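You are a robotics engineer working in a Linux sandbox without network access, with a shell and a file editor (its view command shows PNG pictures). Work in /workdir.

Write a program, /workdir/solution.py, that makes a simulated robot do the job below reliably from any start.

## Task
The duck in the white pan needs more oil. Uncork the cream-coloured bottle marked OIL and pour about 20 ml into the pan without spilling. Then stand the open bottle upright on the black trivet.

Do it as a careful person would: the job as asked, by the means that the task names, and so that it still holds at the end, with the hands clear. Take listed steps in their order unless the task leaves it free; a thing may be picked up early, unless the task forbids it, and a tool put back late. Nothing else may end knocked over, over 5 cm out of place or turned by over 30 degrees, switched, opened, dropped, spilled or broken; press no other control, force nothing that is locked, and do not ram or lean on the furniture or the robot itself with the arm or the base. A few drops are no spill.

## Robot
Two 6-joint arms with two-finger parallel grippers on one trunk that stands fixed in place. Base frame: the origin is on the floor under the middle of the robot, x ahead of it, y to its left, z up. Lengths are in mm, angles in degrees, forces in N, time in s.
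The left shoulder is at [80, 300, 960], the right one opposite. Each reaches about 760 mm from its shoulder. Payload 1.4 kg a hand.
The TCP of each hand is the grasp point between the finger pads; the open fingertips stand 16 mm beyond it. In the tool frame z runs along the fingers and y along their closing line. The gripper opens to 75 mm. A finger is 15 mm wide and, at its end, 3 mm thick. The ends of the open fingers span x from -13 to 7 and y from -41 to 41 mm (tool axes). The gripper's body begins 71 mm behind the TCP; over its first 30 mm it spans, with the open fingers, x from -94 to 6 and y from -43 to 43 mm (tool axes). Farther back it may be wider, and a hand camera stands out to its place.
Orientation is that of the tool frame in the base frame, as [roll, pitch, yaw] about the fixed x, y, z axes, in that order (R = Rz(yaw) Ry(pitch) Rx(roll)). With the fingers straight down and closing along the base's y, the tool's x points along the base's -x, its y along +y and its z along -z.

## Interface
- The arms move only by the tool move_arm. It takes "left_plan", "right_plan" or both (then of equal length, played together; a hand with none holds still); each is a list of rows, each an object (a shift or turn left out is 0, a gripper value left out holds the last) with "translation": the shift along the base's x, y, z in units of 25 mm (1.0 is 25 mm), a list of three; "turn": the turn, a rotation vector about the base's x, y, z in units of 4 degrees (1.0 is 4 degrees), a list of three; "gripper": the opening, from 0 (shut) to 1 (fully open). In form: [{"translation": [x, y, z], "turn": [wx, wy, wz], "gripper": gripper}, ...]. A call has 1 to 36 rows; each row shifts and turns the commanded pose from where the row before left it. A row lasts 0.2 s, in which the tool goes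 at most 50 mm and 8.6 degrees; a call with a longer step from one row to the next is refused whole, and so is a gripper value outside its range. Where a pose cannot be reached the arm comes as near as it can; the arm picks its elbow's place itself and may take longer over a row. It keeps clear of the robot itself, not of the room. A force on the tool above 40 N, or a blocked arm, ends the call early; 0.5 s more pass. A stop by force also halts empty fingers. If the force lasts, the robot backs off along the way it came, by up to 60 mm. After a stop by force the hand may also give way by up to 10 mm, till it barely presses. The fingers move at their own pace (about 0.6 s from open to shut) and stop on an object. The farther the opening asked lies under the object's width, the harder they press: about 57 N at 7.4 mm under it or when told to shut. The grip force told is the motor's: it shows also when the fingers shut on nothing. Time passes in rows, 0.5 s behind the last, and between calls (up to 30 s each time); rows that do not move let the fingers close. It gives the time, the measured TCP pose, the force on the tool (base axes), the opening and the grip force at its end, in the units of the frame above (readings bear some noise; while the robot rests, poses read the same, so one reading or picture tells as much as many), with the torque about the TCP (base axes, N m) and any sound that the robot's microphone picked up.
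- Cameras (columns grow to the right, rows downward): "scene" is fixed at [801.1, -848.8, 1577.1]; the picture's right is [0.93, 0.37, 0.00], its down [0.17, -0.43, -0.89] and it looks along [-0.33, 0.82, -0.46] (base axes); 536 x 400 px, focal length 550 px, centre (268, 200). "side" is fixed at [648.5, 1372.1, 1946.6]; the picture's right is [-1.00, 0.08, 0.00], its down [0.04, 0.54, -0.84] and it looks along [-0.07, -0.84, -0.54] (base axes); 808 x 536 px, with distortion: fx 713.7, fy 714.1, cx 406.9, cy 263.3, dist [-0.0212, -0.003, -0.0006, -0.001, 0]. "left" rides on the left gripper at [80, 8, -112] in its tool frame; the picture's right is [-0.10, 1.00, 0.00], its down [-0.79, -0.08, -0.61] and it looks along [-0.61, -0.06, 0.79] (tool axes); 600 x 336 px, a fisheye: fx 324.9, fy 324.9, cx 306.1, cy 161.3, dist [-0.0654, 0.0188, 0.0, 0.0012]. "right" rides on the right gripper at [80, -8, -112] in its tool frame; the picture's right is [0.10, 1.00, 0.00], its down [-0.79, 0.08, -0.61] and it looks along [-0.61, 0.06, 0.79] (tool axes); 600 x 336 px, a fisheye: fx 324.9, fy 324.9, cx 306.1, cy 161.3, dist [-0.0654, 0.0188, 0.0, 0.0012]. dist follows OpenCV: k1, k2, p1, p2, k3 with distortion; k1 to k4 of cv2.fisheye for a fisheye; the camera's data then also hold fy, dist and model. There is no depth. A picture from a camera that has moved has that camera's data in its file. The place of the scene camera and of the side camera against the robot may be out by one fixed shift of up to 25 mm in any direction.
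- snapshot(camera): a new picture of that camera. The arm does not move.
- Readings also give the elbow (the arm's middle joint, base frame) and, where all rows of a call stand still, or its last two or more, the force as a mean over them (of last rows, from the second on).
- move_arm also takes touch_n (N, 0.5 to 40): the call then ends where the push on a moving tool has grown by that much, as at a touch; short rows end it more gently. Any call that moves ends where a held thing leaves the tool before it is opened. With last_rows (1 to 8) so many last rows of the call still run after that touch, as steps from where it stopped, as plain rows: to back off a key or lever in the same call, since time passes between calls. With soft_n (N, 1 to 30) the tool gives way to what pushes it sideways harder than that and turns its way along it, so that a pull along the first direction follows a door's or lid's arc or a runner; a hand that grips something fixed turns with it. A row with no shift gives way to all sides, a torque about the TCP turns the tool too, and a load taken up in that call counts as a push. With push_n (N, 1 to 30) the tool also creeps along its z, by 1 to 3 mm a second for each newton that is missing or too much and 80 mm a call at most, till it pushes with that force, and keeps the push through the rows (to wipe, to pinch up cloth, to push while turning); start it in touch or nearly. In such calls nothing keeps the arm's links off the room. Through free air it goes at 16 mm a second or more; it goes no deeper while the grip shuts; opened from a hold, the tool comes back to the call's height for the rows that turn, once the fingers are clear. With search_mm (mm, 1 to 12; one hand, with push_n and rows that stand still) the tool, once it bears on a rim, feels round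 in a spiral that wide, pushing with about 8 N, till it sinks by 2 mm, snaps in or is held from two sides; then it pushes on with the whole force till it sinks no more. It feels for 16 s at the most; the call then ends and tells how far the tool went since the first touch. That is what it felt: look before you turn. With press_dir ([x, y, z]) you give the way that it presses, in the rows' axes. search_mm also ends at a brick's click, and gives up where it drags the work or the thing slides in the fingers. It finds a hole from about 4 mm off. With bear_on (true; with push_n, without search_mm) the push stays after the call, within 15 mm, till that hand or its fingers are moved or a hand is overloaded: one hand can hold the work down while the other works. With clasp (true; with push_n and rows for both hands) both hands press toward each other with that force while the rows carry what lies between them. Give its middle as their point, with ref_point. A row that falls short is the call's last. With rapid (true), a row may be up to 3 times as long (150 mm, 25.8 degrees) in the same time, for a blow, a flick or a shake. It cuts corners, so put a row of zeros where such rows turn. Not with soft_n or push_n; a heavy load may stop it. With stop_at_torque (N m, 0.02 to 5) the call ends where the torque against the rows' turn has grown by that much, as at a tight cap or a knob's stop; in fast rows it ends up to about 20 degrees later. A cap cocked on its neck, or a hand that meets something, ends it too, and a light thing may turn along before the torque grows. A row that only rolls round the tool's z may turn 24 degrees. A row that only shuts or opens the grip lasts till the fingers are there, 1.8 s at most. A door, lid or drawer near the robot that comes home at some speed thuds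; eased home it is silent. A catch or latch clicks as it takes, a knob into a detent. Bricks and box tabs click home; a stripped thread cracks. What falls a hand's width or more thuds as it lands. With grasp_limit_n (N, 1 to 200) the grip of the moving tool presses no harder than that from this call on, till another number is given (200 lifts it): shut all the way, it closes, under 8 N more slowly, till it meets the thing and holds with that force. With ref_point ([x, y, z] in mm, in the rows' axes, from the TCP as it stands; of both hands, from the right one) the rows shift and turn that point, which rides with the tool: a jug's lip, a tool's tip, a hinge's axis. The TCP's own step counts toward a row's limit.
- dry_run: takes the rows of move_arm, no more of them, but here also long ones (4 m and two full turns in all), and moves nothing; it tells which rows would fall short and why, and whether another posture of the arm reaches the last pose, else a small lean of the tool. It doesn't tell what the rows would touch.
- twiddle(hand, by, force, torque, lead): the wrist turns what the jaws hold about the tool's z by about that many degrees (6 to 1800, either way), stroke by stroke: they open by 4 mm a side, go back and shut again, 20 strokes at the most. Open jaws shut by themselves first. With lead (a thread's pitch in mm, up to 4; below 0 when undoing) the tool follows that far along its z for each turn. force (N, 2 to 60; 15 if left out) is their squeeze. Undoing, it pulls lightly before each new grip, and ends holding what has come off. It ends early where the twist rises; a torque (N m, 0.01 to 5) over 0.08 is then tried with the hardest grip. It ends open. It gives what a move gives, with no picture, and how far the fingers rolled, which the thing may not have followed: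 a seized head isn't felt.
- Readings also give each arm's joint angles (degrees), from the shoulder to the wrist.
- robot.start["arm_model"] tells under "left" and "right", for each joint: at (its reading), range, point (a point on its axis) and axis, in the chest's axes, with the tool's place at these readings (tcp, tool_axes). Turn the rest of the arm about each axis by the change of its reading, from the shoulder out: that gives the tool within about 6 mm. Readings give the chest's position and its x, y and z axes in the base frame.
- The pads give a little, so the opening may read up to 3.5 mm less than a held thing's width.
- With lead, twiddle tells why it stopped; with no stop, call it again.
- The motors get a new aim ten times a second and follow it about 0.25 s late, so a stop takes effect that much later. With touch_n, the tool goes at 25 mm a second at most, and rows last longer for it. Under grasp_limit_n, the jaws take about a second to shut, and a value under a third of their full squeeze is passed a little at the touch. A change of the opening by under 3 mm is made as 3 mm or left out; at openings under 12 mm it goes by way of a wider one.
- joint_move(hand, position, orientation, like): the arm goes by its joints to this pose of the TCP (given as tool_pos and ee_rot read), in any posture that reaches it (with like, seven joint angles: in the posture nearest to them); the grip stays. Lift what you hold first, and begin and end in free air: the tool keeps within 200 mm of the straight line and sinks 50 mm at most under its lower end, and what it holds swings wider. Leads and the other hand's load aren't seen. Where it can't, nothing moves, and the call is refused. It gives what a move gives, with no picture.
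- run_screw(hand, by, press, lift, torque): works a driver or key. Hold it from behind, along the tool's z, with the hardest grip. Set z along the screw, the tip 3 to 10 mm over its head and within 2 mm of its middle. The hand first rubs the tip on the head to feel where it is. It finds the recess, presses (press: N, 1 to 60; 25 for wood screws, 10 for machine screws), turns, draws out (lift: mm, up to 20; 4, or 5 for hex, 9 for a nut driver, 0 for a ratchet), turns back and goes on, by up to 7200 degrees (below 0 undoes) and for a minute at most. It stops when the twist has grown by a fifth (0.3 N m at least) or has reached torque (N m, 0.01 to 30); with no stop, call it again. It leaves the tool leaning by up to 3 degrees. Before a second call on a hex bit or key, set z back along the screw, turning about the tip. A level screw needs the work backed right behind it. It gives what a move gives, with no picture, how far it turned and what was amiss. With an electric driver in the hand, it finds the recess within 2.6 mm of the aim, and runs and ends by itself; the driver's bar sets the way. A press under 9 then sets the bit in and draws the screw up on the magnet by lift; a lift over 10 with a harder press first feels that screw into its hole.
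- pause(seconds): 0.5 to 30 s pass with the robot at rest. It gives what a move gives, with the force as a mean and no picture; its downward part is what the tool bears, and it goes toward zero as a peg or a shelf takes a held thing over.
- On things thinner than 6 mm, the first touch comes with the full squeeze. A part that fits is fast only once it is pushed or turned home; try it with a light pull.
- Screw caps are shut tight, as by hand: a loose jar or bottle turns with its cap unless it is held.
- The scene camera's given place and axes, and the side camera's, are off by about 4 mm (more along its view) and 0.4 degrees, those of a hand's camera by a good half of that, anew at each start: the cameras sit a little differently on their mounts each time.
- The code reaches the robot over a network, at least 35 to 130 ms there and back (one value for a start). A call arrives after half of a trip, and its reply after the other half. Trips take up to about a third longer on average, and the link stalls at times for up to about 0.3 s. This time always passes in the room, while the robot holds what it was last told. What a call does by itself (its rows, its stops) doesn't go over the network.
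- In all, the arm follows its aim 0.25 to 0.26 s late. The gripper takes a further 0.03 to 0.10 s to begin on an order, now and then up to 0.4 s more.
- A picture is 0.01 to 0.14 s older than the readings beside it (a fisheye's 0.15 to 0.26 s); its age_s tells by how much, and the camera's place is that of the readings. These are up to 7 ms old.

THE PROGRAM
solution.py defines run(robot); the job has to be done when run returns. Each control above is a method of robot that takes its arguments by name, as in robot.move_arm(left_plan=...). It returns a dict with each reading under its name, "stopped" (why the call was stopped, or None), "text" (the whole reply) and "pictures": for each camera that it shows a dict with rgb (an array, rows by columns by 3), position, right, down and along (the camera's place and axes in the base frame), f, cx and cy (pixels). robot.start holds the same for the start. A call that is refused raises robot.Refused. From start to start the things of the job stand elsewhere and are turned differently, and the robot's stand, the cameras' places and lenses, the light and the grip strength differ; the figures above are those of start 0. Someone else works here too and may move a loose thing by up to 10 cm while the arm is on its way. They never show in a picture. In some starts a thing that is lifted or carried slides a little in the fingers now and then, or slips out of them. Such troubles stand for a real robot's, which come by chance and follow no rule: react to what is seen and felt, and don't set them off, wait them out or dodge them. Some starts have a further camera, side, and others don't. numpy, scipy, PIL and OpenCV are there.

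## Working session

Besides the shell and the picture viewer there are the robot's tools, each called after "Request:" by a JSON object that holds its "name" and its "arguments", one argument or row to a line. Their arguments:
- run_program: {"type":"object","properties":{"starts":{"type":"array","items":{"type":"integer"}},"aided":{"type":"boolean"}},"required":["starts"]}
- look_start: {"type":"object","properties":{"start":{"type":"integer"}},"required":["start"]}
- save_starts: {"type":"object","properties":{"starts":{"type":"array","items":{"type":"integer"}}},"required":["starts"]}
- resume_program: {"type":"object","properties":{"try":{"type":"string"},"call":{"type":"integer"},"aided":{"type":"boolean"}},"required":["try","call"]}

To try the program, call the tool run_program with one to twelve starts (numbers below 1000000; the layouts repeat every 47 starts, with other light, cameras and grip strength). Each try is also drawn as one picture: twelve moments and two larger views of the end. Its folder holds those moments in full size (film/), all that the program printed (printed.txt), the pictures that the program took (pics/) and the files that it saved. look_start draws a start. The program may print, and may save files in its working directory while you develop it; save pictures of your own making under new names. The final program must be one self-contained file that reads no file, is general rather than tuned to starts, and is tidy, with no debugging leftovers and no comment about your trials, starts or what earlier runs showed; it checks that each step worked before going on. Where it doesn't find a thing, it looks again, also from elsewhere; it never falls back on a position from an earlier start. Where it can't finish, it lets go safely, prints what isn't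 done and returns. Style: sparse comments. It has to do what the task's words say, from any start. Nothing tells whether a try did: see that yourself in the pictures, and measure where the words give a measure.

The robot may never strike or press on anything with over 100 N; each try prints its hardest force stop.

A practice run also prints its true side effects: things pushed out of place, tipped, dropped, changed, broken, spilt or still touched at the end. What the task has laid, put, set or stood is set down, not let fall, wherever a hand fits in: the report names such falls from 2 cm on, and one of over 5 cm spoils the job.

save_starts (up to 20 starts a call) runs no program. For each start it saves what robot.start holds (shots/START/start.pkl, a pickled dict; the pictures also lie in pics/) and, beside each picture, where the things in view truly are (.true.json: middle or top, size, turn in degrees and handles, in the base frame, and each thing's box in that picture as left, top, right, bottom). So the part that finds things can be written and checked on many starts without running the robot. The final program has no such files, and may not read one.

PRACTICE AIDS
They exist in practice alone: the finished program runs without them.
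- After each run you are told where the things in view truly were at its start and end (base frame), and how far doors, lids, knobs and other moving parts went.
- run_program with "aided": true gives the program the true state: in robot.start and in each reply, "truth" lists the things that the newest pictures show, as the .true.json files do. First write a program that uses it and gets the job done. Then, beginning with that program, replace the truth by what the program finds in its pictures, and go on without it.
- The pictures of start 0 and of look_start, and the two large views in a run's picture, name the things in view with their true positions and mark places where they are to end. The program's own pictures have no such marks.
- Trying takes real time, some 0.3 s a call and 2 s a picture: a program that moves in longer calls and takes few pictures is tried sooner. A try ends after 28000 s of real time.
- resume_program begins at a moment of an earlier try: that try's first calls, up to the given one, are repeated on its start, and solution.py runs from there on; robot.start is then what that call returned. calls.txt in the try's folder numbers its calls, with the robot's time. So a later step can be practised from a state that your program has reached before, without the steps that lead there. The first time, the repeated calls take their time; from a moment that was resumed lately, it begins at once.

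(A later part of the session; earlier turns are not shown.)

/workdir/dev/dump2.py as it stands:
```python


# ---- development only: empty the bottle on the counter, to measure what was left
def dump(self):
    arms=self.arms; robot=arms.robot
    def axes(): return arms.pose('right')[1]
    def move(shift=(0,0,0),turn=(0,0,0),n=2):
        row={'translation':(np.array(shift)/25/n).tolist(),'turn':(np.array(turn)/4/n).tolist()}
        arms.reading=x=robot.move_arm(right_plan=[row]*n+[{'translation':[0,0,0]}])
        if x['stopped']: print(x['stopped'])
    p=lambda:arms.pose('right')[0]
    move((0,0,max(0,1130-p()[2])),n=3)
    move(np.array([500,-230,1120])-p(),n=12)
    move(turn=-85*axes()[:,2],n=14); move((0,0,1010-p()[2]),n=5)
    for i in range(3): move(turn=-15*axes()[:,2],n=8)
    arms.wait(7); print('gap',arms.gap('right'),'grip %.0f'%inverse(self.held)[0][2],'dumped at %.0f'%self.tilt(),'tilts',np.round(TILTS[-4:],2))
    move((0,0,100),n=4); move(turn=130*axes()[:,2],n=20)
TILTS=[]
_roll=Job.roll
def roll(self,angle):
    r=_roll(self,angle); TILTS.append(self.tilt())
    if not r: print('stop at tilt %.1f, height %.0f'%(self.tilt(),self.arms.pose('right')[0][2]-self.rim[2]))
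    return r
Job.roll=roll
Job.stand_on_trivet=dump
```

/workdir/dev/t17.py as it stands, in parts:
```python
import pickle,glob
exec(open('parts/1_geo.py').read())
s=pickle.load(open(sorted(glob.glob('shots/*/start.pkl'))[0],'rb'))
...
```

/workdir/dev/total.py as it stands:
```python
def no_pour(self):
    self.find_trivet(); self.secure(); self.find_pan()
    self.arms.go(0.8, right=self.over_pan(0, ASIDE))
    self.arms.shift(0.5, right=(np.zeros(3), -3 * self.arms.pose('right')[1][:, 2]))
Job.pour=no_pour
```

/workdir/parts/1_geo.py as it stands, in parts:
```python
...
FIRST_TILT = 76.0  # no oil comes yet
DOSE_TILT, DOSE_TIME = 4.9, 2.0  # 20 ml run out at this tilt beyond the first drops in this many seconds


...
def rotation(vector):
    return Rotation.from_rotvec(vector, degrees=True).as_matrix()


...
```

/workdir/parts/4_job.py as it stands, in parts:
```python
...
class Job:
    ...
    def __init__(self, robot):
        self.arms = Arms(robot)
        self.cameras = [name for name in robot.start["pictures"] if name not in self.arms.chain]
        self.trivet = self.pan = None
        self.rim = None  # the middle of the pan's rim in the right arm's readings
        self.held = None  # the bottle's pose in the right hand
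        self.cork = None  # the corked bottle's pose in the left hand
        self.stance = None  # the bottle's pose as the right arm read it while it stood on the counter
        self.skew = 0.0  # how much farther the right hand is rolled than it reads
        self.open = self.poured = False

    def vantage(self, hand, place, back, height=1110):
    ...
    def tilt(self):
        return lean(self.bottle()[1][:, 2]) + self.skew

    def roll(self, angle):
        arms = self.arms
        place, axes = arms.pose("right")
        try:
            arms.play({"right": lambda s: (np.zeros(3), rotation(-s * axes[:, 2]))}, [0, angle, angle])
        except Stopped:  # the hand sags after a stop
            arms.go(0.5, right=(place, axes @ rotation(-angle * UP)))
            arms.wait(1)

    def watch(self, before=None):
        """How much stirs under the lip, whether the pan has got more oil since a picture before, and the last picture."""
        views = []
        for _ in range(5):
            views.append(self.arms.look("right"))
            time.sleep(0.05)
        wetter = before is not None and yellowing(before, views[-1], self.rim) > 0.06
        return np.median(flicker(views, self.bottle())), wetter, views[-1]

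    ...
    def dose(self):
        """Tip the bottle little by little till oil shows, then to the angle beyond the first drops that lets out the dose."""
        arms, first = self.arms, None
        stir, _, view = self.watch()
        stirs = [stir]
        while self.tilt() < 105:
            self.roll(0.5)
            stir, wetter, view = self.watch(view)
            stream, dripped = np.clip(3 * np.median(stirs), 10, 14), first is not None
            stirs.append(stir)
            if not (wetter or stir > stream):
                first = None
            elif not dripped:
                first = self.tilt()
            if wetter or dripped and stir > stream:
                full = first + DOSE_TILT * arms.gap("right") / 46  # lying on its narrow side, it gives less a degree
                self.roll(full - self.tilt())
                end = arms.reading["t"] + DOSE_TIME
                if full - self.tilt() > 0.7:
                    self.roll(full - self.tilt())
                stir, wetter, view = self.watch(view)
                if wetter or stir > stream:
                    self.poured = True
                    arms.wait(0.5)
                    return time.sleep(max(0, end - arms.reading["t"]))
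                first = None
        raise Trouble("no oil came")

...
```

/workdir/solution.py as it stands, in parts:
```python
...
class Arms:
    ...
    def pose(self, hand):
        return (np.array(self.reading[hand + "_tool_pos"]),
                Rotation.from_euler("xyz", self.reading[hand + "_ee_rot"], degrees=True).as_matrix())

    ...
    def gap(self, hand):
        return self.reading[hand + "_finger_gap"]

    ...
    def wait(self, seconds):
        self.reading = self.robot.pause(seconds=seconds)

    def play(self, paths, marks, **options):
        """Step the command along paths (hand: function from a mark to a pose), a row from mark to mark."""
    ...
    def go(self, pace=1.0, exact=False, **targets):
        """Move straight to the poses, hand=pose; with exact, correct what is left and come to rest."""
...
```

```bash
cd /workdir; cp dev/parts_v12/*.py parts/; python - <<'E'
p='parts/4_job.py'; s=open(p).read()
old=s[s.index('    def roll(self, angle):'):s.index('    def watch(self, before=None):')]
new='''    def roll(self, angle):
        """Tip the bottle on; gives False after a stop, at which the hand sags."""
        axis = self.arms.pose("right")[1][:, 2]
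        with suppress(Stopped):
            self.arms.play({"right": lambda s: (np.zeros(3), rotation(-s * axis))}, [0, angle, angle])
            return True
        return False

'''
s=s.replace(old,new)
def rep(a,b):
    global s
    assert s.count(a)==1,a; s=s.replace(a,b)
rep('''            self.roll(0.5)
            stir, wetter, view = self.watch(view)
            stream''','''            pose = arms.pose("right")
            if not self.roll(0.5):
                self.jolts.append(self.tilt())
                arms.go(0.5, right=pose)
                arms.wait(1)
                view = None  # what the jolt has slopped out is no sign of the first drops
            stir, wetter, view = self.watch(view)
            stream''')
rep('''                full = first + DOSE_TILT * arms.gap("right") / 46  # lying on its narrow side, it gives less a degree
''','''                beyond = DOSE_TILT - SLOP_TILT * min(sum(jolt > first - 9 for jolt in self.jolts), 4)
                full = first + beyond * arms.gap("right") / 46  # lying on its narrow side, it gives less a degree
''')
rep('''        self.open = self.poured = False
''','''        self.jolts = []  # the tilts at which the pouring hand was stopped
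        self.open = self.poured = False
''')
open(p,'w').write(s)
p='parts/1_geo.py'; s=open(p).read()
a='in this many seconds\n'
rep(a,a+'SLOP_TILT = 0.4  # the share of that tilt which a jolt slops out beforehand\n'); open(p,'w').write(s)
E
./build.sh; diff dev/solution_110.py solution.py; cp solution.py dev/solution_122.py; ./build.sh dev/total.py dev/dump2.py
```

```text
30a31
> SLOP_TILT = 0.4  # the share of that tilt which a jolt slops out beforehand
653a655
>         self.jolts = []  # the tilts at which the pouring hand was stopped
965,971c967,972
<         arms = self.arms
<         place, axes = arms.pose("right")
<         try:
<             arms.play({"right": lambda s: (np.zeros(3), rotation(-s * axes[:, 2]))}, [0, angle, angle])
<         except Stopped:  # the hand sags after a stop
<             arms.go(0.5, right=(place, axes @ rotation(-angle * UP)))
<             arms.wait(1)
---
>         """Tip the bottle on; gives False after a stop, at which the hand sags."""
>         axis = self.arms.pose("right")[1][:, 2]
>         with suppress(Stopped):
>             self.arms.play({"right": lambda s: (np.zeros(3), rotation(-s * axis))}, [0, angle, angle])
>             return True
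>         return False
1026c1027,1032
<             self.roll(0.5)
---
>             pose = arms.pose("right")
>             if not self.roll(0.5):
>                 self.jolts.append(self.tilt())
>                 arms.go(0.5, right=pose)
>                 arms.wait(1)
>                 view = None  # what the jolt has slopped out is no sign of the first drops
1035c1041,1042
<                 full = first + DOSE_TILT * arms.gap("right") / 46  # lying on its narrow side, it gives less a degree
---
>                 beyond = DOSE_TILT - SLOP_TILT * min(sum(jolt > first - 9 for jolt in self.jolts), 4)
>                 full = first + beyond * arms.gap("right") / 46  # lying on its narrow side, it gives less a degree
```

Request:
{"name": "run_program", "arguments": {
  "starts": [1019,1066,1160,1254,1200,1203,1204,1206,1210]
}}

```text
start 1019: the program ran to its end; ended at 120 s after 81 calls; force stops 0; side effects: spilled 76 ml or g; oil is still touched; something was spilt; picture: runs/121_start1019/film.png
truly, at the start (base frame, mm): oil bottle middle [437.0, -170.0, 976.0], turned -99.0 degrees; shallow casserole pan middle [770.0, -160.0, 934.0], turned -90.0 degrees; trivet top [459.0, 35.0, 918.0], turned 96.0 degrees; trivet middle [459.0, 35.0, 909.0], turned 96.0 degrees; cork stopper middle [437.0, -170.0, 1055.0], turned -99.0 degrees; top drawer unit drawer middle [640.0, 300.0, 777.0], slid to 0.0 (shut 0.0, open 635.0); steel mixing bowl middle [715.0, 350.0, 950.0], turned -90.0 degrees; right zone key middle [624.0, -300.0, 905.0], slid to -0.0 (shut 0.0, open 2.0); middle zone key middle [624.0, -245.0, 905.0], slid to -0.0 (shut 0.0, open 2.0)
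truly, at the end (base frame, mm): oil bottle middle [510.0, -229.0, 1078.0], turned -90.0 degrees; shallow casserole pan middle [770.0, -160.0, 934.0], turned -90.0 degrees; trivet top [459.0, 35.0, 918.0], turned 96.0 degrees; middle zone key middle [624.0, -245.0, 905.0], slid to -0.0 (shut 0.0, open 2.0); left zone key middle [624.0, -190.0, 905.0], slid to -0.0 (shut 0.0, open 2.0); right zone key middle [624.0, -300.0, 905.0], slid to -0.0 (shut 0.0, open 2.0); duck piece middle [665.0, -186.0, 921.0], turned -90.0 degrees; duck piece middle [680.0, -240.0, 921.0], turned -90.0 degrees; plus key middle [624.0, -125.0, 905.0], slid to -0.0 (shut 0.0, open 2.0); duck piece middle [690.0, -204.0, 923.0], turned -90.0 degrees; duck piece middle [685.0, -157.0, 919.0], turned -90.0 degrees; duck piece middle [704.0, -258.0, 924.0], turned -90.0 degrees; duck piece middle [704.0, -220.0, 920.0], turned -90.0 degrees; minus key middle [624.0, -85.0, 905.0], slid to -0.0 (shut 0.0, open 2.0); duck piece middle [668.0, -96.0, 924.0], turned -90.0 degrees; duck piece middle [709.0, -173.0, 918.0], turned -90.0 degrees
truly, parts that move: top drawer unit drawer slides from 0 (shut) to 635 (open) mm: 0 at the start, 0 to 0 on the way, 0 at the end; right zone key slides from 0 (shut) to 2 (open) mm: -0 at the start, -0 to -0 on the way, -0 at the end; middle zone key slides from 0 (shut) to 2 (open) mm: -0 at the start, -0 to -0 on the way, -0 at the end; left zone key slides from 0 (shut) to 2 (open) mm: -0 at the start, -0 to -0 on the way, -0 at the end; plus key slides from 0 (shut) to 2 (open) mm: -0 at the start, -0 to -0 on the way, -0 at the end; minus key slides from 0 (shut) to 2 (open) mm: -0 at the start, -0 to -0 on the way, -0 at the end; hob power key slides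 from 0 (shut) to 2 (open) mm: -0 at the start, -0 to -0 on the way, -0 at the end
gap 48.6 grip 84 dumped at 113 tilts []

start 1066: the program ran to its end; ended at 126 s after 85 calls; force stops 0; side effects: spilled 79 ml or g; oil is still touched; something was spilt; picture: runs/121_start1066/film.png
truly, at the start (base frame, mm): oil bottle middle [437.0, -170.0, 976.0], turned -99.0 degrees; shallow casserole pan middle [770.0, -160.0, 934.0], turned -90.0 degrees; trivet top [459.0, 35.0, 918.0], turned 96.0 degrees; trivet middle [459.0, 35.0, 909.0], turned 96.0 degrees; cork stopper middle [437.0, -170.0, 1055.0], turned -99.0 degrees; top drawer unit drawer middle [640.0, 300.0, 777.0], slid to 0.0 (shut 0.0, open 635.0); steel mixing bowl middle [715.0, 350.0, 950.0], turned -90.0 degrees; right zone key middle [624.0, -300.0, 905.0], slid to -0.0 (shut 0.0, open 2.0); middle zone key middle [624.0, -245.0, 905.0], slid to -0.0 (shut 0.0, open 2.0)
truly, at the end (base frame, mm): oil bottle middle [510.0, -226.0, 1072.0], turned -90.0 degrees; shallow casserole pan middle [770.0, -160.0, 934.0], turned -90.0 degrees; trivet top [459.0, 35.0, 918.0], turned 96.0 degrees; middle zone key middle [624.0, -245.0, 905.0], slid to -0.0 (shut 0.0, open 2.0); left zone key middle [624.0, -190.0, 905.0], slid to -0.0 (shut 0.0, open 2.0); right zone key middle [624.0, -300.0, 905.0], slid to -0.0 (shut 0.0, open 2.0); duck piece middle [665.0, -186.0, 921.0], turned -90.0 degrees; duck piece middle [680.0, -240.0, 921.0], turned -90.0 degrees; plus key middle [624.0, -125.0, 905.0], slid to -0.0 (shut 0.0, open 2.0); duck piece middle [690.0, -204.0, 923.0], turned -90.0 degrees; duck piece middle [685.0, -157.0, 919.0], turned -90.0 degrees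; duck piece middle [704.0, -258.0, 924.0], turned -90.0 degrees; duck piece middle [704.0, -220.0, 920.0], turned -90.0 degrees; minus key middle [624.0, -85.0, 905.0], slid to -0.0 (shut 0.0, open 2.0); duck piece middle [668.0, -96.0, 924.0], turned -90.0 degrees; duck piece middle [709.0, -173.0, 918.0], turned -90.0 degrees
truly, parts that move: top drawer unit drawer slides from 0 (shut) to 635 (open) mm: 0 at the start, 0 to 0 on the way, 0 at the end; right zone key slides from 0 (shut) to 2 (open) mm: -0 at the start, -0 to -0 on the way, -0 at the end; middle zone key slides from 0 (shut) to 2 (open) mm: -0 at the start, -0 to -0 on the way, -0 at the end; left zone key slides from 0 (shut) to 2 (open) mm: -0 at the start, -0 to -0 on the way, -0 at the end; plus key slides from 0 (shut) to 2 (open) mm: -0 at the start, -0 to -0 on the way, -0 at the end; minus key slides from 0 (shut) to 2 (open) mm: -0 at the start, -0 to -0 on the way, -0 at the end; hob power key slides from 0 (shut) to 2 (open) mm: -0 at the start, -0 to -0 on the way, -0 at the end
gap 48.4 grip 95 dumped at 113 tilts []

start 1160: the program ran to its end; ended at 123 s after 79 calls; force stops 0; side effects: spilled 95 ml or g; oil is still touched; something was spilt; picture: runs/121_start1160/film.png
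truly, at the start (base frame, mm): oil bottle middle [437.0, -170.0, 976.0], turned -99.0 degrees; shallow casserole pan middle [770.0, -160.0, 934.0], turned -90.0 degrees; trivet top [459.0, 35.0, 918.0], turned 96.0 degrees; trivet middle [459.0, 35.0, 909.0], turned 96.0 degrees; cork stopper middle [437.0, -170.0, 1055.0], turned -99.0 degrees; top drawer unit drawer middle [640.0, 300.0, 777.0], slid to 0.0 (shut 0.0, open 635.0); steel mixing bowl middle [715.0, 350.0, 950.0], turned -90.0 degrees; right zone key middle [624.0, -300.0, 905.0], slid to -0.0 (shut 0.0, open 2.0); middle zone key middle [624.0, -245.0, 905.0], slid to -0.0 (shut 0.0, open 2.0)
truly, at the end (base frame, mm): oil bottle middle [510.0, -230.0, 1080.0], turned -90.0 degrees; shallow casserole pan middle [770.0, -160.0, 934.0], turned -90.0 degrees; trivet top [459.0, 35.0, 918.0], turned 96.0 degrees; middle zone key middle [624.0, -245.0, 905.0], slid to -0.0 (shut 0.0, open 2.0); left zone key middle [624.0, -190.0, 905.0], slid to -0.0 (shut 0.0, open 2.0); right zone key middle [624.0, -300.0, 905.0], slid to -0.0 (shut 0.0, open 2.0); duck piece middle [665.0, -186.0, 921.0], turned -90.0 degrees; duck piece middle [680.0, -240.0, 921.0], turned -90.0 degrees; plus key middle [624.0, -125.0, 905.0], slid to -0.0 (shut 0.0, open 2.0); duck piece middle [690.0, -204.0, 923.0], turned -90.0 degrees; duck piece middle [685.0, -157.0, 919.0], turned -90.0 degrees; duck piece middle [704.0, -258.0, 924.0], turned -90.0 degrees; duck piece middle [704.0, -220.0, 920.0], turned -90.0 degrees; minus key middle [624.0, -85.0, 905.0], slid to -0.0 (shut 0.0, open 2.0); duck piece middle [668.0, -96.0, 924.0], turned -90.0 degrees; duck piece middle [709.0, -173.0, 918.0], turned -90.0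 degrees
truly, parts that move: top drawer unit drawer slides from 0 (shut) to 635 (open) mm: 0 at the start, 0 to 0 on the way, 0 at the end; right zone key slides from 0 (shut) to 2 (open) mm: -0 at the start, -0 to -0 on the way, -0 at the end; middle zone key slides from 0 (shut) to 2 (open) mm: -0 at the start, -0 to -0 on the way, -0 at the end; left zone key slides from 0 (shut) to 2 (open) mm: -0 at the start, -0 to -0 on the way, -0 at the end; plus key slides from 0 (shut) to 2 (open) mm: -0 at the start, -0 to -0 on the way, -0 at the end; minus key slides from 0 (shut) to 2 (open) mm: -0 at the start, -0 to -0 on the way, -0 at the end; hob power key slides from 0 (shut) to 2 (open) mm: -0 at the start, -0 to -0 on the way, -0 at the end
gap 48.5 grip 87 dumped at 114 tilts []

start 1254: the program ran to its end; ended at 118 s after 79 calls; force stops 0; side effects: spilled 72 ml or g; oil is still touched; something was spilt; picture: runs/121_start1254/film.png
truly, at the start (base frame, mm): oil bottle middle [437.0, -170.0, 976.0], turned -99.0 degrees; shallow casserole pan middle [770.0, -160.0, 934.0], turned -90.0 degrees; trivet top [459.0, 35.0, 918.0], turned 96.0 degrees; trivet middle [459.0, 35.0, 909.0], turned 96.0 degrees; cork stopper middle [437.0, -170.0, 1055.0], turned -99.0 degrees; top drawer unit drawer middle [640.0, 300.0, 777.0], slid to 0.0 (shut 0.0, open 635.0); steel mixing bowl middle [715.0, 350.0, 950.0], turned -90.0 degrees; right zone key middle [624.0, -300.0, 905.0], slid to -0.0 (shut 0.0, open 2.0); middle zone key middle [624.0, -245.0, 905.0], slid to -0.0 (shut 0.0, open 2.0)
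truly, at the end (base frame, mm): oil bottle middle [509.0, -228.0, 1067.0], turned -91.0 degrees; shallow casserole pan middle [770.0, -160.0, 934.0], turned -90.0 degrees; trivet top [459.0, 35.0, 918.0], turned 96.0 degrees; middle zone key middle [624.0, -245.0, 905.0], slid to -0.0 (shut 0.0, open 2.0); left zone key middle [624.0, -190.0, 905.0], slid to -0.0 (shut 0.0, open 2.0); right zone key middle [624.0, -300.0, 905.0], slid to -0.0 (shut 0.0, open 2.0); duck piece middle [665.0, -186.0, 921.0], turned -90.0 degrees; duck piece middle [680.0, -240.0, 921.0], turned -90.0 degrees; plus key middle [624.0, -125.0, 905.0], slid to -0.0 (shut 0.0, open 2.0); duck piece middle [690.0, -204.0, 923.0], turned -90.0 degrees; duck piece middle [685.0, -157.0, 919.0], turned -90.0 degrees; duck piece middle [704.0, -258.0, 924.0], turned -90.0 degrees; duck piece middle [704.0, -220.0, 920.0], turned -90.0 degrees; minus key middle [624.0, -85.0, 905.0], slid to -0.0 (shut 0.0, open 2.0); duck piece middle [668.0, -96.0, 924.0], turned -90.0 degrees; duck piece middle [709.0, -173.0, 918.0], turned -90.0 degrees
truly, parts that move: top drawer unit drawer slides from 0 (shut) to 635 (open) mm: 0 at the start, 0 to 0 on the way, 0 at the end; right zone key slides from 0 (shut) to 2 (open) mm: -0 at the start, -0 to -0 on the way, -0 at the end; middle zone key slides from 0 (shut) to 2 (open) mm: -0 at the start, -0 to -0 on the way, -0 at the end; left zone key slides from 0 (shut) to 2 (open) mm: -0 at the start, -0 to -0 on the way, -0 at the end; plus key slides from 0 (shut) to 2 (open) mm: -0 at the start, -0 to -0 on the way, -0 at the end; minus key slides from 0 (shut) to 2 (open) mm: -0 at the start, -0 to -0 on the way, -0 at the end; hob power key slides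 from 0 (shut) to 2 (open) mm: -0 at the start, -0 to -0 on the way, -0 at the end
gap 48.4 grip 83 dumped at 115 tilts []

start 1200: the program ran to its end; ended at 151 s after 110 calls; force stops 0; side effects: spilled 91 ml or g; oil is still touched; something was spilt; picture: runs/121_start1200/film.png
truly, at the start (base frame, mm): oil bottle middle [422.0, -93.0, 976.0], turned 178.0 degrees; shallow casserole pan middle [770.0, -10.0, 934.0], turned -90.0 degrees; trivet top [409.0, 249.0, 918.0], turned -106.0 degrees; trivet middle [409.0, 249.0, 909.0], turned -106.0 degrees; hob power key middle [624.0, 110.0, 905.0], slid to -0.0 (shut 0.0, open 2.0); cork stopper middle [422.0, -93.0, 1055.0], turned 178.0 degrees; minus key middle [624.0, 65.0, 905.0], slid to -0.0 (shut 0.0, open 2.0); slotted turner middle [758.0, 317.0, 916.0], turned -2.0 degrees; plus key middle [624.0, 25.0, 905.0], slid to -0.0 (shut 0.0, open 2.0); top drawer unit drawer middle [640.0, 450.0, 777.0], slid to 0.0 (shut 0.0, open 635.0)
truly, at the end (base frame, mm): oil bottle middle [503.0, -222.0, 1102.0], turned -161.0 degrees; shallow casserole pan middle [770.0, -10.0, 934.0], turned -90.0 degrees; trivet top [409.0, 249.0, 918.0], turned -106.0 degrees; right zone key middle [624.0, -150.0, 905.0], slid to -0.0 (shut 0.0, open 2.0); trivet middle [409.0, 249.0, 909.0], turned -106.0 degrees; middle zone key middle [624.0, -95.0, 905.0], slid to -0.0 (shut 0.0, open 2.0); duck piece middle [680.0, -90.0, 921.0], turned -90.0 degrees; duck piece middle [704.0, -108.0, 924.0], turned -90.0 degrees; left zone key middle [624.0, -40.0, 905.0], slid to -0.0 (shut 0.0, open 2.0); cork stopper middle [434.0, 456.0, 913.0], turned 24.0 degrees; duck piece middle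 [720.0, -118.0, 921.0], turned -90.0 degrees; duck piece middle [665.0, -36.0, 921.0], turned -90.0 degrees; duck piece middle [690.0, -54.0, 923.0], turned -90.0 degrees; duck piece middle [704.0, -70.0, 920.0], turned -90.0 degrees; spoon rest middle [743.0, -225.0, 915.0], turned -89.0 degrees; duck piece middle [728.0, -94.0, 922.0], turned -90.0 degrees
truly, parts that move: hob power key slides from 0 (shut) to 2 (open) mm: -0 at the start, -0 to -0 on the way, -0 at the end; minus key slides from 0 (shut) to 2 (open) mm: -0 at the start, -0 to -0 on the way, -0 at the end; plus key slides from 0 (shut) to 2 (open) mm: -0 at the start, -0 to -0 on the way, -0 at the end; top drawer unit drawer slides from 0 (shut) to 635 (open) mm: 0 at the start, 0 to 0 on the way, 0 at the end; right zone key slides from 0 (shut) to 2 (open) mm: -0 at the start, -0 to -0 on the way, -0 at the end; middle zone key slides from 0 (shut) to 2 (open) mm: -0 at the start, -0 to -0 on the way, -0 at the end; left zone key slides from 0 (shut) to 2 (open) mm: -0 at the start, -0 to -0 on the way, -0 at the end; top pan drawer unit pan drawer slides from 0 (shut) to 635 (open) mm: 0 at the start, 0 to 0 on the way, 0 at the end
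gap 42.6 grip 86 dumped at 108 tilts []

start 1203: the program ran to its end; ended at 127 s after 82 calls; force stops 0; side effects: spilled 95 ml or g; oil is still touched; something was spilt; picture: runs/121_start1203/film.png
truly, at the start (base frame, mm): oil bottle middle [455.0, 108.0, 976.0], turned 43.0 degrees; shallow casserole pan middle [770.0, -10.0, 934.0], turned -90.0 degrees; trivet top [438.0, 283.0, 918.0], turned -148.0 degrees; trivet middle [438.0, 283.0, 909.0], turned -148.0 degrees; cork stopper middle [455.0, 108.0, 1055.0], turned 43.0 degrees; hob power key middle [624.0, 110.0, 905.0], slid to -0.0 (shut 0.0, open 2.0); minus key middle [624.0, 65.0, 905.0], slid to -0.0 (shut 0.0, open 2.0); slotted turner middle [758.0, 317.0, 916.0], turned -2.0 degrees; plus key middle [624.0, 25.0, 905.0], slid to -0.0 (shut 0.0, open 2.0)
truly, at the end (base frame, mm): oil bottle middle [501.0, -224.0, 1111.0], turned 16.0 degrees; shallow casserole pan middle [770.0, -10.0, 934.0], turned -90.0 degrees; trivet top [438.0, 283.0, 918.0], turned -148.0 degrees; right zone key middle [624.0, -150.0, 905.0], slid to -0.0 (shut 0.0, open 2.0); trivet middle [438.0, 283.0, 909.0], turned -148.0 degrees; middle zone key middle [624.0, -95.0, 905.0], slid to -0.0 (shut 0.0, open 2.0); duck piece middle [680.0, -90.0, 921.0], turned -90.0 degrees; duck piece middle [704.0, -108.0, 924.0], turned -90.0 degrees; left zone key middle [624.0, -40.0, 905.0], slid to -0.0 (shut 0.0, open 2.0); duck piece middle [720.0, -118.0, 921.0], turned -90.0 degrees; duck piece middle [665.0, -36.0, 921.0], turned -90.0 degrees; duck piece middle [690.0, -54.0, 923.0], turned -90.0 degrees; duck piece middle [704.0, -70.0, 920.0], turned -90.0 degrees; spoon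 rest middle [743.0, -225.0, 915.0], turned -89.0 degrees; duck piece middle [728.0, -94.0, 922.0], turned -90.0 degrees; cork stopper middle [456.0, 500.0, 913.0], turned -155.0 degrees
truly, parts that move: hob power key slides from 0 (shut) to 2 (open) mm: -0 at the start, -0 to -0 on the way, -0 at the end; minus key slides from 0 (shut) to 2 (open) mm: -0 at the start, -0 to -0 on the way, -0 at the end; plus key slides from 0 (shut) to 2 (open) mm: -0 at the start, -0 to -0 on the way, -0 at the end; left zone key slides from 0 (shut) to 2 (open) mm: -0 at the start, -0 to -0 on the way, -0 at the end; middle zone key slides from 0 (shut) to 2 (open) mm: -0 at the start, -0 to -0 on the way, -0 at the end; right zone key slides from 0 (shut) to 2 (open) mm: -0 at the start, -0 to -0 on the way, -0 at the end; top drawer unit drawer slides from 0 (shut) to 635 (open) mm: 0 at the start, 0 to 0 on the way, 0 at the end; top pan drawer unit pan drawer slides from 0 (shut) to 635 (open) mm: 0 at the start, 0 to 0 on the way, 0 at the end
gap 42.6 grip 84 dumped at 112 tilts []

start 1204: the program ran to its end; ended at 126 s after 80 calls; force stops 0; side effects: spilled 76 ml or g; oil is still touched; something was spilt; picture: runs/121_start1204/film.png
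truly, at the start (base frame, mm): oil bottle middle [566.0, -47.0, 976.0], turned -76.0 degrees; shallow casserole pan middle [770.0, -10.0, 934.0], turned -90.0 degrees; trivet top [419.0, 148.0, 918.0], turned -72.0 degrees; trivet middle [419.0, 148.0, 909.0], turned -72.0 degrees; hob power key middle [624.0, 110.0, 905.0], slid to -0.0 (shut 0.0, open 2.0); minus key middle [624.0, 65.0, 905.0], slid to -0.0 (shut 0.0, open 2.0); cork stopper middle [566.0, -47.0, 1055.0], turned -76.0 degrees; slotted turner middle [758.0, 317.0, 916.0], turned -2.0 degrees; plus key middle [624.0, 25.0, 905.0], slid to -0.0 (shut 0.0, open 2.0); top drawer unit drawer middle [640.0, 450.0, 777.0], slid to 0.0 (shut 0.0, open 635.0)
truly, at the end (base frame, mm): oil bottle middle [499.0, -221.0, 1110.0], turned -70.0 degrees; shallow casserole pan middle [770.0, -10.0, 934.0], turned -90.0 degrees; trivet top [419.0, 148.0, 918.0], turned -72.0 degrees; right zone key middle [624.0, -150.0, 905.0], slid to -0.0 (shut 0.0, open 2.0); middle zone key middle [624.0, -95.0, 905.0], slid to -0.0 (shut 0.0, open 2.0); trivet middle [419.0, 148.0, 909.0], turned -72.0 degrees; cork stopper middle [427.0, 353.0, 913.0], turned 101.0 degrees; duck piece middle [680.0, -90.0, 921.0], turned -90.0 degrees; duck piece middle [704.0, -108.0, 924.0], turned -90.0 degrees; left zone key middle [624.0, -40.0, 905.0], slid to -0.0 (shut 0.0, open 2.0); duck piece middle [720.0, -118.0, 921.0], turned -90.0 degrees; duck piece middle [665.0, -36.0, 921.0], turned -90.0 degrees; duck piece middle [690.0, -54.0, 923.0], turned -90.0 degrees; duck piece middle [704.0, -70.0, 920.0], turned -90.0 degrees; spoon rest middle [743.0, -225.0, 915.0], turned -89.0 degrees; duck piece middle [728.0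, -94.0, 922.0], turned -90.0 degrees
truly, parts that move: hob power key slides from 0 (shut) to 2 (open) mm: -0 at the start, -0 to -0 on the way, -0 at the end; minus key slides from 0 (shut) to 2 (open) mm: -0 at the start, -0 to -0 on the way, -0 at the end; plus key slides from 0 (shut) to 2 (open) mm: -0 at the start, -0 to -0 on the way, -0 at the end; top drawer unit drawer slides from 0 (shut) to 635 (open) mm: 0 at the start, 0 to 0 on the way, 0 at the end; middle zone key slides from 0 (shut) to 2 (open) mm: -0 at the start, -0 to -0 on the way, -0 at the end; right zone key slides from 0 (shut) to 2 (open) mm: -0 at the start, -0 to -0 on the way, -0 at the end; left zone key slides from 0 (shut) to 2 (open) mm: -0 at the start, -0 to -0 on the way, -0 at the end; top pan drawer unit pan drawer slides from 0 (shut) to 635 (open) mm: 0 at the start, 0 to 0 on the way, 0 at the end
gap 48.6 grip 87 dumped at 109 tilts []

start 1206: the program ran to its end; ended at 128 s after 81 calls; force stops 0; side effects: spilled 74 ml or g; oil is still touched; something was spilt; picture: runs/121_start1206/film.png
truly, at the start (base frame, mm): oil bottle middle [501.0, -173.0, 976.0], turned 82.0 degrees; shallow casserole pan middle [820.0, -210.0, 934.0], turned -90.0 degrees; trivet top [472.0, -9.0, 918.0], turned 147.0 degrees; cork stopper middle [501.0, -173.0, 1055.0], turned 82.0 degrees; trivet middle [472.0, -9.0, 909.0], turned 147.0 degrees; middle zone key middle [674.0, -295.0, 905.0], slid to -0.0 (shut 0.0, open 2.0); right zone key middle [674.0, -350.0, 905.0], slid to -0.0 (shut 0.0, open 2.0); left zone key middle [674.0, -240.0, 905.0], slid to -0.0 (shut 0.0, open 2.0); plus key middle [674.0, -175.0, 905.0], slid to -0.0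 (shut 0.0, open 2.0); top drawer unit drawer middle [690.0, 250.0, 777.0], slid to 0.0 (shut 0.0, open 635.0); minus key middle [674.0, -135.0, 905.0], slid to -0.0 (shut 0.0, open 2.0); duck piece middle [715.0, -236.0, 921.0], turned -90.0 degrees; hob power key middle [674.0, -90.0, 905.0], slid to -0.0 (shut 0.0, open 2.0); duck piece middle [730.0, -290.0, 921.0], turned -90.0 degrees; top pan drawer unit pan drawer middle [689.0, -450.0, 776.0], slid to 0.0 (shut 0.0, open 635.0); duck piece middle [735.0, -207.0, 919.0], turned -90.0 degrees
truly, at the end (base frame, mm): oil bottle middle [506.0, -228.0, 1088.0], turned 89.0 degrees; shallow casserole pan middle [820.0, -210.0, 934.0], turned -90.0 degrees; trivet top [472.0, -9.0, 918.0], turned 147.0 degrees; left zone key middle [674.0, -240.0, 905.0], slid to -0.0 (shut 0.0, open 2.0); cork stopper middle [479.0, 193.0, 913.0], turned -104.0 degrees; plus key middle [674.0, -175.0, 905.0], slid to -0.0 (shut 0.0, open 2.0); middle zone key middle [674.0, -295.0, 905.0], slid to -0.0 (shut 0.0, open 2.0); minus key middle [674.0, -135.0, 905.0], slid to -0.0 (shut 0.0, open 2.0); duck piece middle [715.0, -236.0, 921.0], turned -90.0 degrees; right zone key middle [674.0, -350.0, 905.0], slid to -0.0 (shut 0.0, open 2.0); trivet middle [472.0, -9.0, 909.0], turned 147.0 degrees; duck piece middle [718.0, -146.0, 924.0], turned -90.0 degrees; duck piece middle [735.0, -207.0, 919.0], turned -90.0 degrees; hob power key middle [674.0, -90.0, 905.0], slid to -0.0 (shut 0.0, open 2.0); duck piece middle [730.0, -290.0, 921.0], turned -90.0 degrees; duck piece middle [740.0, -254.0, 923.0], turned -90.0 degrees
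truly, parts that move: middle zone key slides from 0 (shut) to 2 (open) mm: -0 at the start, -0 to -0 on the way, -0 at the end; right zone key slides from 0 (shut) to 2 (open) mm: -0 at the start, -0 to -0 on the way, -0 at the end; left zone key slides from 0 (shut) to 2 (open) mm: -0 at the start, -0 to -0 on the way, -0 at the end; plus key slides from 0 (shut) to 2 (open) mm: -0 at the start, -0 to -0 on the way, -0 at the end; top drawer unit drawer slides from 0 (shut) to 635 (open) mm: 0 at the start, 0 to 0 on the way, 0 at the end; minus key slides from 0 (shut) to 2 (open) mm: -0 at the start, -0 to -0 on the way, -0 at the end; hob power key slides from 0 (shut) to 2 (open) mm: -0 at the start, -0 to -0 on the way, -0 at the end; top pan drawer unit pan drawer slides from 0 (shut) to 635 (open) mm: 0 at the start, 0 to 0 on the way, 0 at the end
gap 48.3 grip 83 dumped at 118 tilts []

start 1210: the program ran to its end; ended at 122 s after 80 calls; force stops 0; side effects: spilled 71 ml or g; oil is still touched; something was spilt; picture: runs/121_start1210/film.png
truly, at the start (base frame, mm): oil bottle middle [408.0, -40.0, 976.0], turned -123.0 degrees; shallow casserole pan middle [770.0, -60.0, 934.0], turned -90.0 degrees; trivet top [445.0, 139.0, 918.0], turned 101.0 degrees; trivet middle [445.0, 139.0, 909.0], turned 101.0 degrees; cork stopper middle [408.0, -40.0, 1055.0], turned -123.0 degrees; hob power key middle [624.0, 60.0, 905.0], slid to -0.0 (shut 0.0, open 2.0); top drawer unit drawer middle [640.0, 400.0, 777.0], slid to 0.0 (shut 0.0, open 635.0); slotted turner middle [758.0, 267.0, 916.0], turned -2.0 degrees; minus key middle [624.0, 15.0, 905.0], slid to -0.0 (shut 0.0, open 2.0); steel mixing bowl middle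 [715.0, 450.0, 950.0], turned -90.0 degrees
truly, at the end (base frame, mm): oil bottle middle [511.0, -222.0, 1092.0], turned -169.0 degrees; shallow casserole pan middle [770.0, -60.0, 934.0], turned -90.0 degrees; trivet top [445.0, 139.0, 918.0], turned 101.0 degrees; right zone key middle [624.0, -200.0, 905.0], slid to -0.0 (shut 0.0, open 2.0); middle zone key middle [624.0, -145.0, 905.0], slid to -0.0 (shut 0.0, open 2.0); duck piece middle [680.0, -140.0, 921.0], turned -90.0 degrees; left zone key middle [624.0, -90.0, 905.0], slid to -0.0 (shut 0.0, open 2.0); duck piece middle [704.0, -158.0, 924.0], turned -90.0 degrees; trivet middle [445.0, 139.0, 909.0], turned 101.0 degrees; duck piece middle [665.0, -86.0, 921.0], turned -90.0 degrees; duck piece middle [690.0, -104.0, 923.0], turned -90.0 degrees; duck piece middle [720.0, -168.0, 921.0], turned -90.0 degrees; duck piece middle [704.0, -120.0, 920.0], turned -90.0 degrees; cork stopper middle [472.0, 349.0, 913.0], turned 6.0 degrees; duck piece middle [728.0, -144.0, 922.0], turned -90.0 degrees; plus key middle [624.0, -25.0, 905.0], slid to -0.0 (shut 0.0, open 2.0)
truly, parts that move: hob power key slides from 0 (shut) to 2 (open) mm: -0 at the start, -0 to -0 on the way, -0 at the end; top drawer unit drawer slides from 0 (shut) to 635 (open) mm: 0 at the start, 0 to 0 on the way, 0 at the end; minus key slides from 0 (shut) to 2 (open) mm: -0 at the start, -0 to -0 on the way, -0 at the end; middle zone key slides from 0 (shut) to 2 (open) mm: -0 at the start, -0 to -0 on the way, -0 at the end; left zone key slides from 0 (shut) to 2 (open) mm: -0 at the start, -0 to -0 on the way, -0 at the end; right zone key slides from 0 (shut) to 2 (open) mm: -0 at the start, -0 to -0 on the way, -0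 at the end; plus key slides from 0 (shut) to 2 (open) mm: -0 at the start, -0 to -0 on the way, -0 at the end
gap 42.6 grip 86 dumped at 106 tilts []
```

```bash
cd /workdir; cat build.sh; ls dev | tail -50; ./build.sh; diff solution.py dev/solution_122.py && echo same; wc solution.py; cat dev/dump2.py
```

```text
#!/bin/bash
cd /workdir; cat parts/*.py "$@" > solution.py; python -c "exec(open('solution.py').read())"
t66.py
t67.pkl
t67.py
t68.py
t69.py
t7.py
t70.py
t71.py
t72.py
t73.py
t74.py
t75.py
t76.py
t77.py
t8.py
t80.py
t81.py
t82.py
t83.py
t84.py
t85.py
t86.py
t87.py
t88.py
t89.pkl
t89.py
t9.py
t90.py
t91.pkl
t91.py
t92.py
t93.py
t94.py
t95.py
t96.py
t97.py
t98.py
t99.py
table.py
total.py
trace.py
uncork_only.py
v.png
v1.png
v_prev.png
v_t76.png
v_t88.png
watch
z.py
z2.py
same
 1155  6825 56468 solution.py


# ---- development only: empty the bottle on the counter, to measure what was left
def dump(self):
    arms=self.arms; robot=arms.robot
    def axes(): return arms.pose('right')[1]
    def move(shift=(0,0,0),turn=(0,0,0),n=2):
        row={'translation':(np.array(shift)/25/n).tolist(),'turn':(np.array(turn)/4/n).tolist()}
        arms.reading=x=robot.move_arm(right_plan=[row]*n+[{'translation':[0,0,0]}])
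        if x['stopped']: print(x['stopped'])
    p=lambda:arms.pose('right')[0]
    move((0,0,max(0,1130-p()[2])),n=3)
    move(np.array([500,-230,1120])-p(),n=12)
    move(turn=-85*axes()[:,2],n=14); move((0,0,1010-p()[2]),n=5)
    for i in range(3): move(turn=-15*axes()[:,2],n=8)
    arms.wait(7); print('gap',arms.gap('right'),'grip %.0f'%inverse(self.held)[0][2],'dumped at %.0f'%self.tilt(),'tilts',np.round(TILTS[-4:],2))
    move((0,0,100),n=4); move(turn=130*axes()[:,2],n=20)
TILTS=[]
_roll=Job.roll
def roll(self,angle):
    r=_roll(self,angle); TILTS.append(self.tilt())
    if not r: print('stop at tilt %.1f, height %.0f'%(self.tilt(),self.arms.pose('right')[0][2]-self.rim[2]))
    return r
Job.roll=roll
Job.stand_on_trivet=dump
```

```bash
cd /workdir; diff dev/solution_110.py dev/solution_122.py
```

```text
30a31
> SLOP_TILT = 0.4  # the share of that tilt which a jolt slops out beforehand
653a655
>         self.jolts = []  # the tilts at which the pouring hand was stopped
965,971c967,972
<         arms = self.arms
<         place, axes = arms.pose("right")
<         try:
<             arms.play({"right": lambda s: (np.zeros(3), rotation(-s * axes[:, 2]))}, [0, angle, angle])
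<         except Stopped:  # the hand sags after a stop
<             arms.go(0.5, right=(place, axes @ rotation(-angle * UP)))
<             arms.wait(1)
---
>         """Tip the bottle on; gives False after a stop, at which the hand sags."""
>         axis = self.arms.pose("right")[1][:, 2]
>         with suppress(Stopped):
>             self.arms.play({"right": lambda s: (np.zeros(3), rotation(-s * axis))}, [0, angle, angle])
>             return True
>         return False
1026c1027,1032
<             self.roll(0.5)
---
>             pose = arms.pose("right")
>             if not self.roll(0.5):
>                 self.jolts.append(self.tilt())
>                 arms.go(0.5, right=pose)
>                 arms.wait(1)
>                 view = None  # what the jolt has slopped out is no sign of the first drops
1035c1041,1042
<                 full = first + DOSE_TILT * arms.gap("right") / 46  # lying on its narrow side, it gives less a degree
---
>                 beyond = DOSE_TILT - SLOP_TILT * min(sum(jolt > first - 9 for jolt in self.jolts), 4)
>                 full = first + beyond * arms.gap("right") / 46  # lying on its narrow side, it gives less a degree
```

```bash
cd /workdir; ./build.sh dev/dump2.py; tail -5 solution.py
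```

```text
    r=_roll(self,angle); TILTS.append(self.tilt())
    if not r: print('stop at tilt %.1f, height %.0f'%(self.tilt(),self.arms.pose('right')[0][2]-self.rim[2]))
    return r
Job.roll=roll
Job.stand_on_trivet=dump
```

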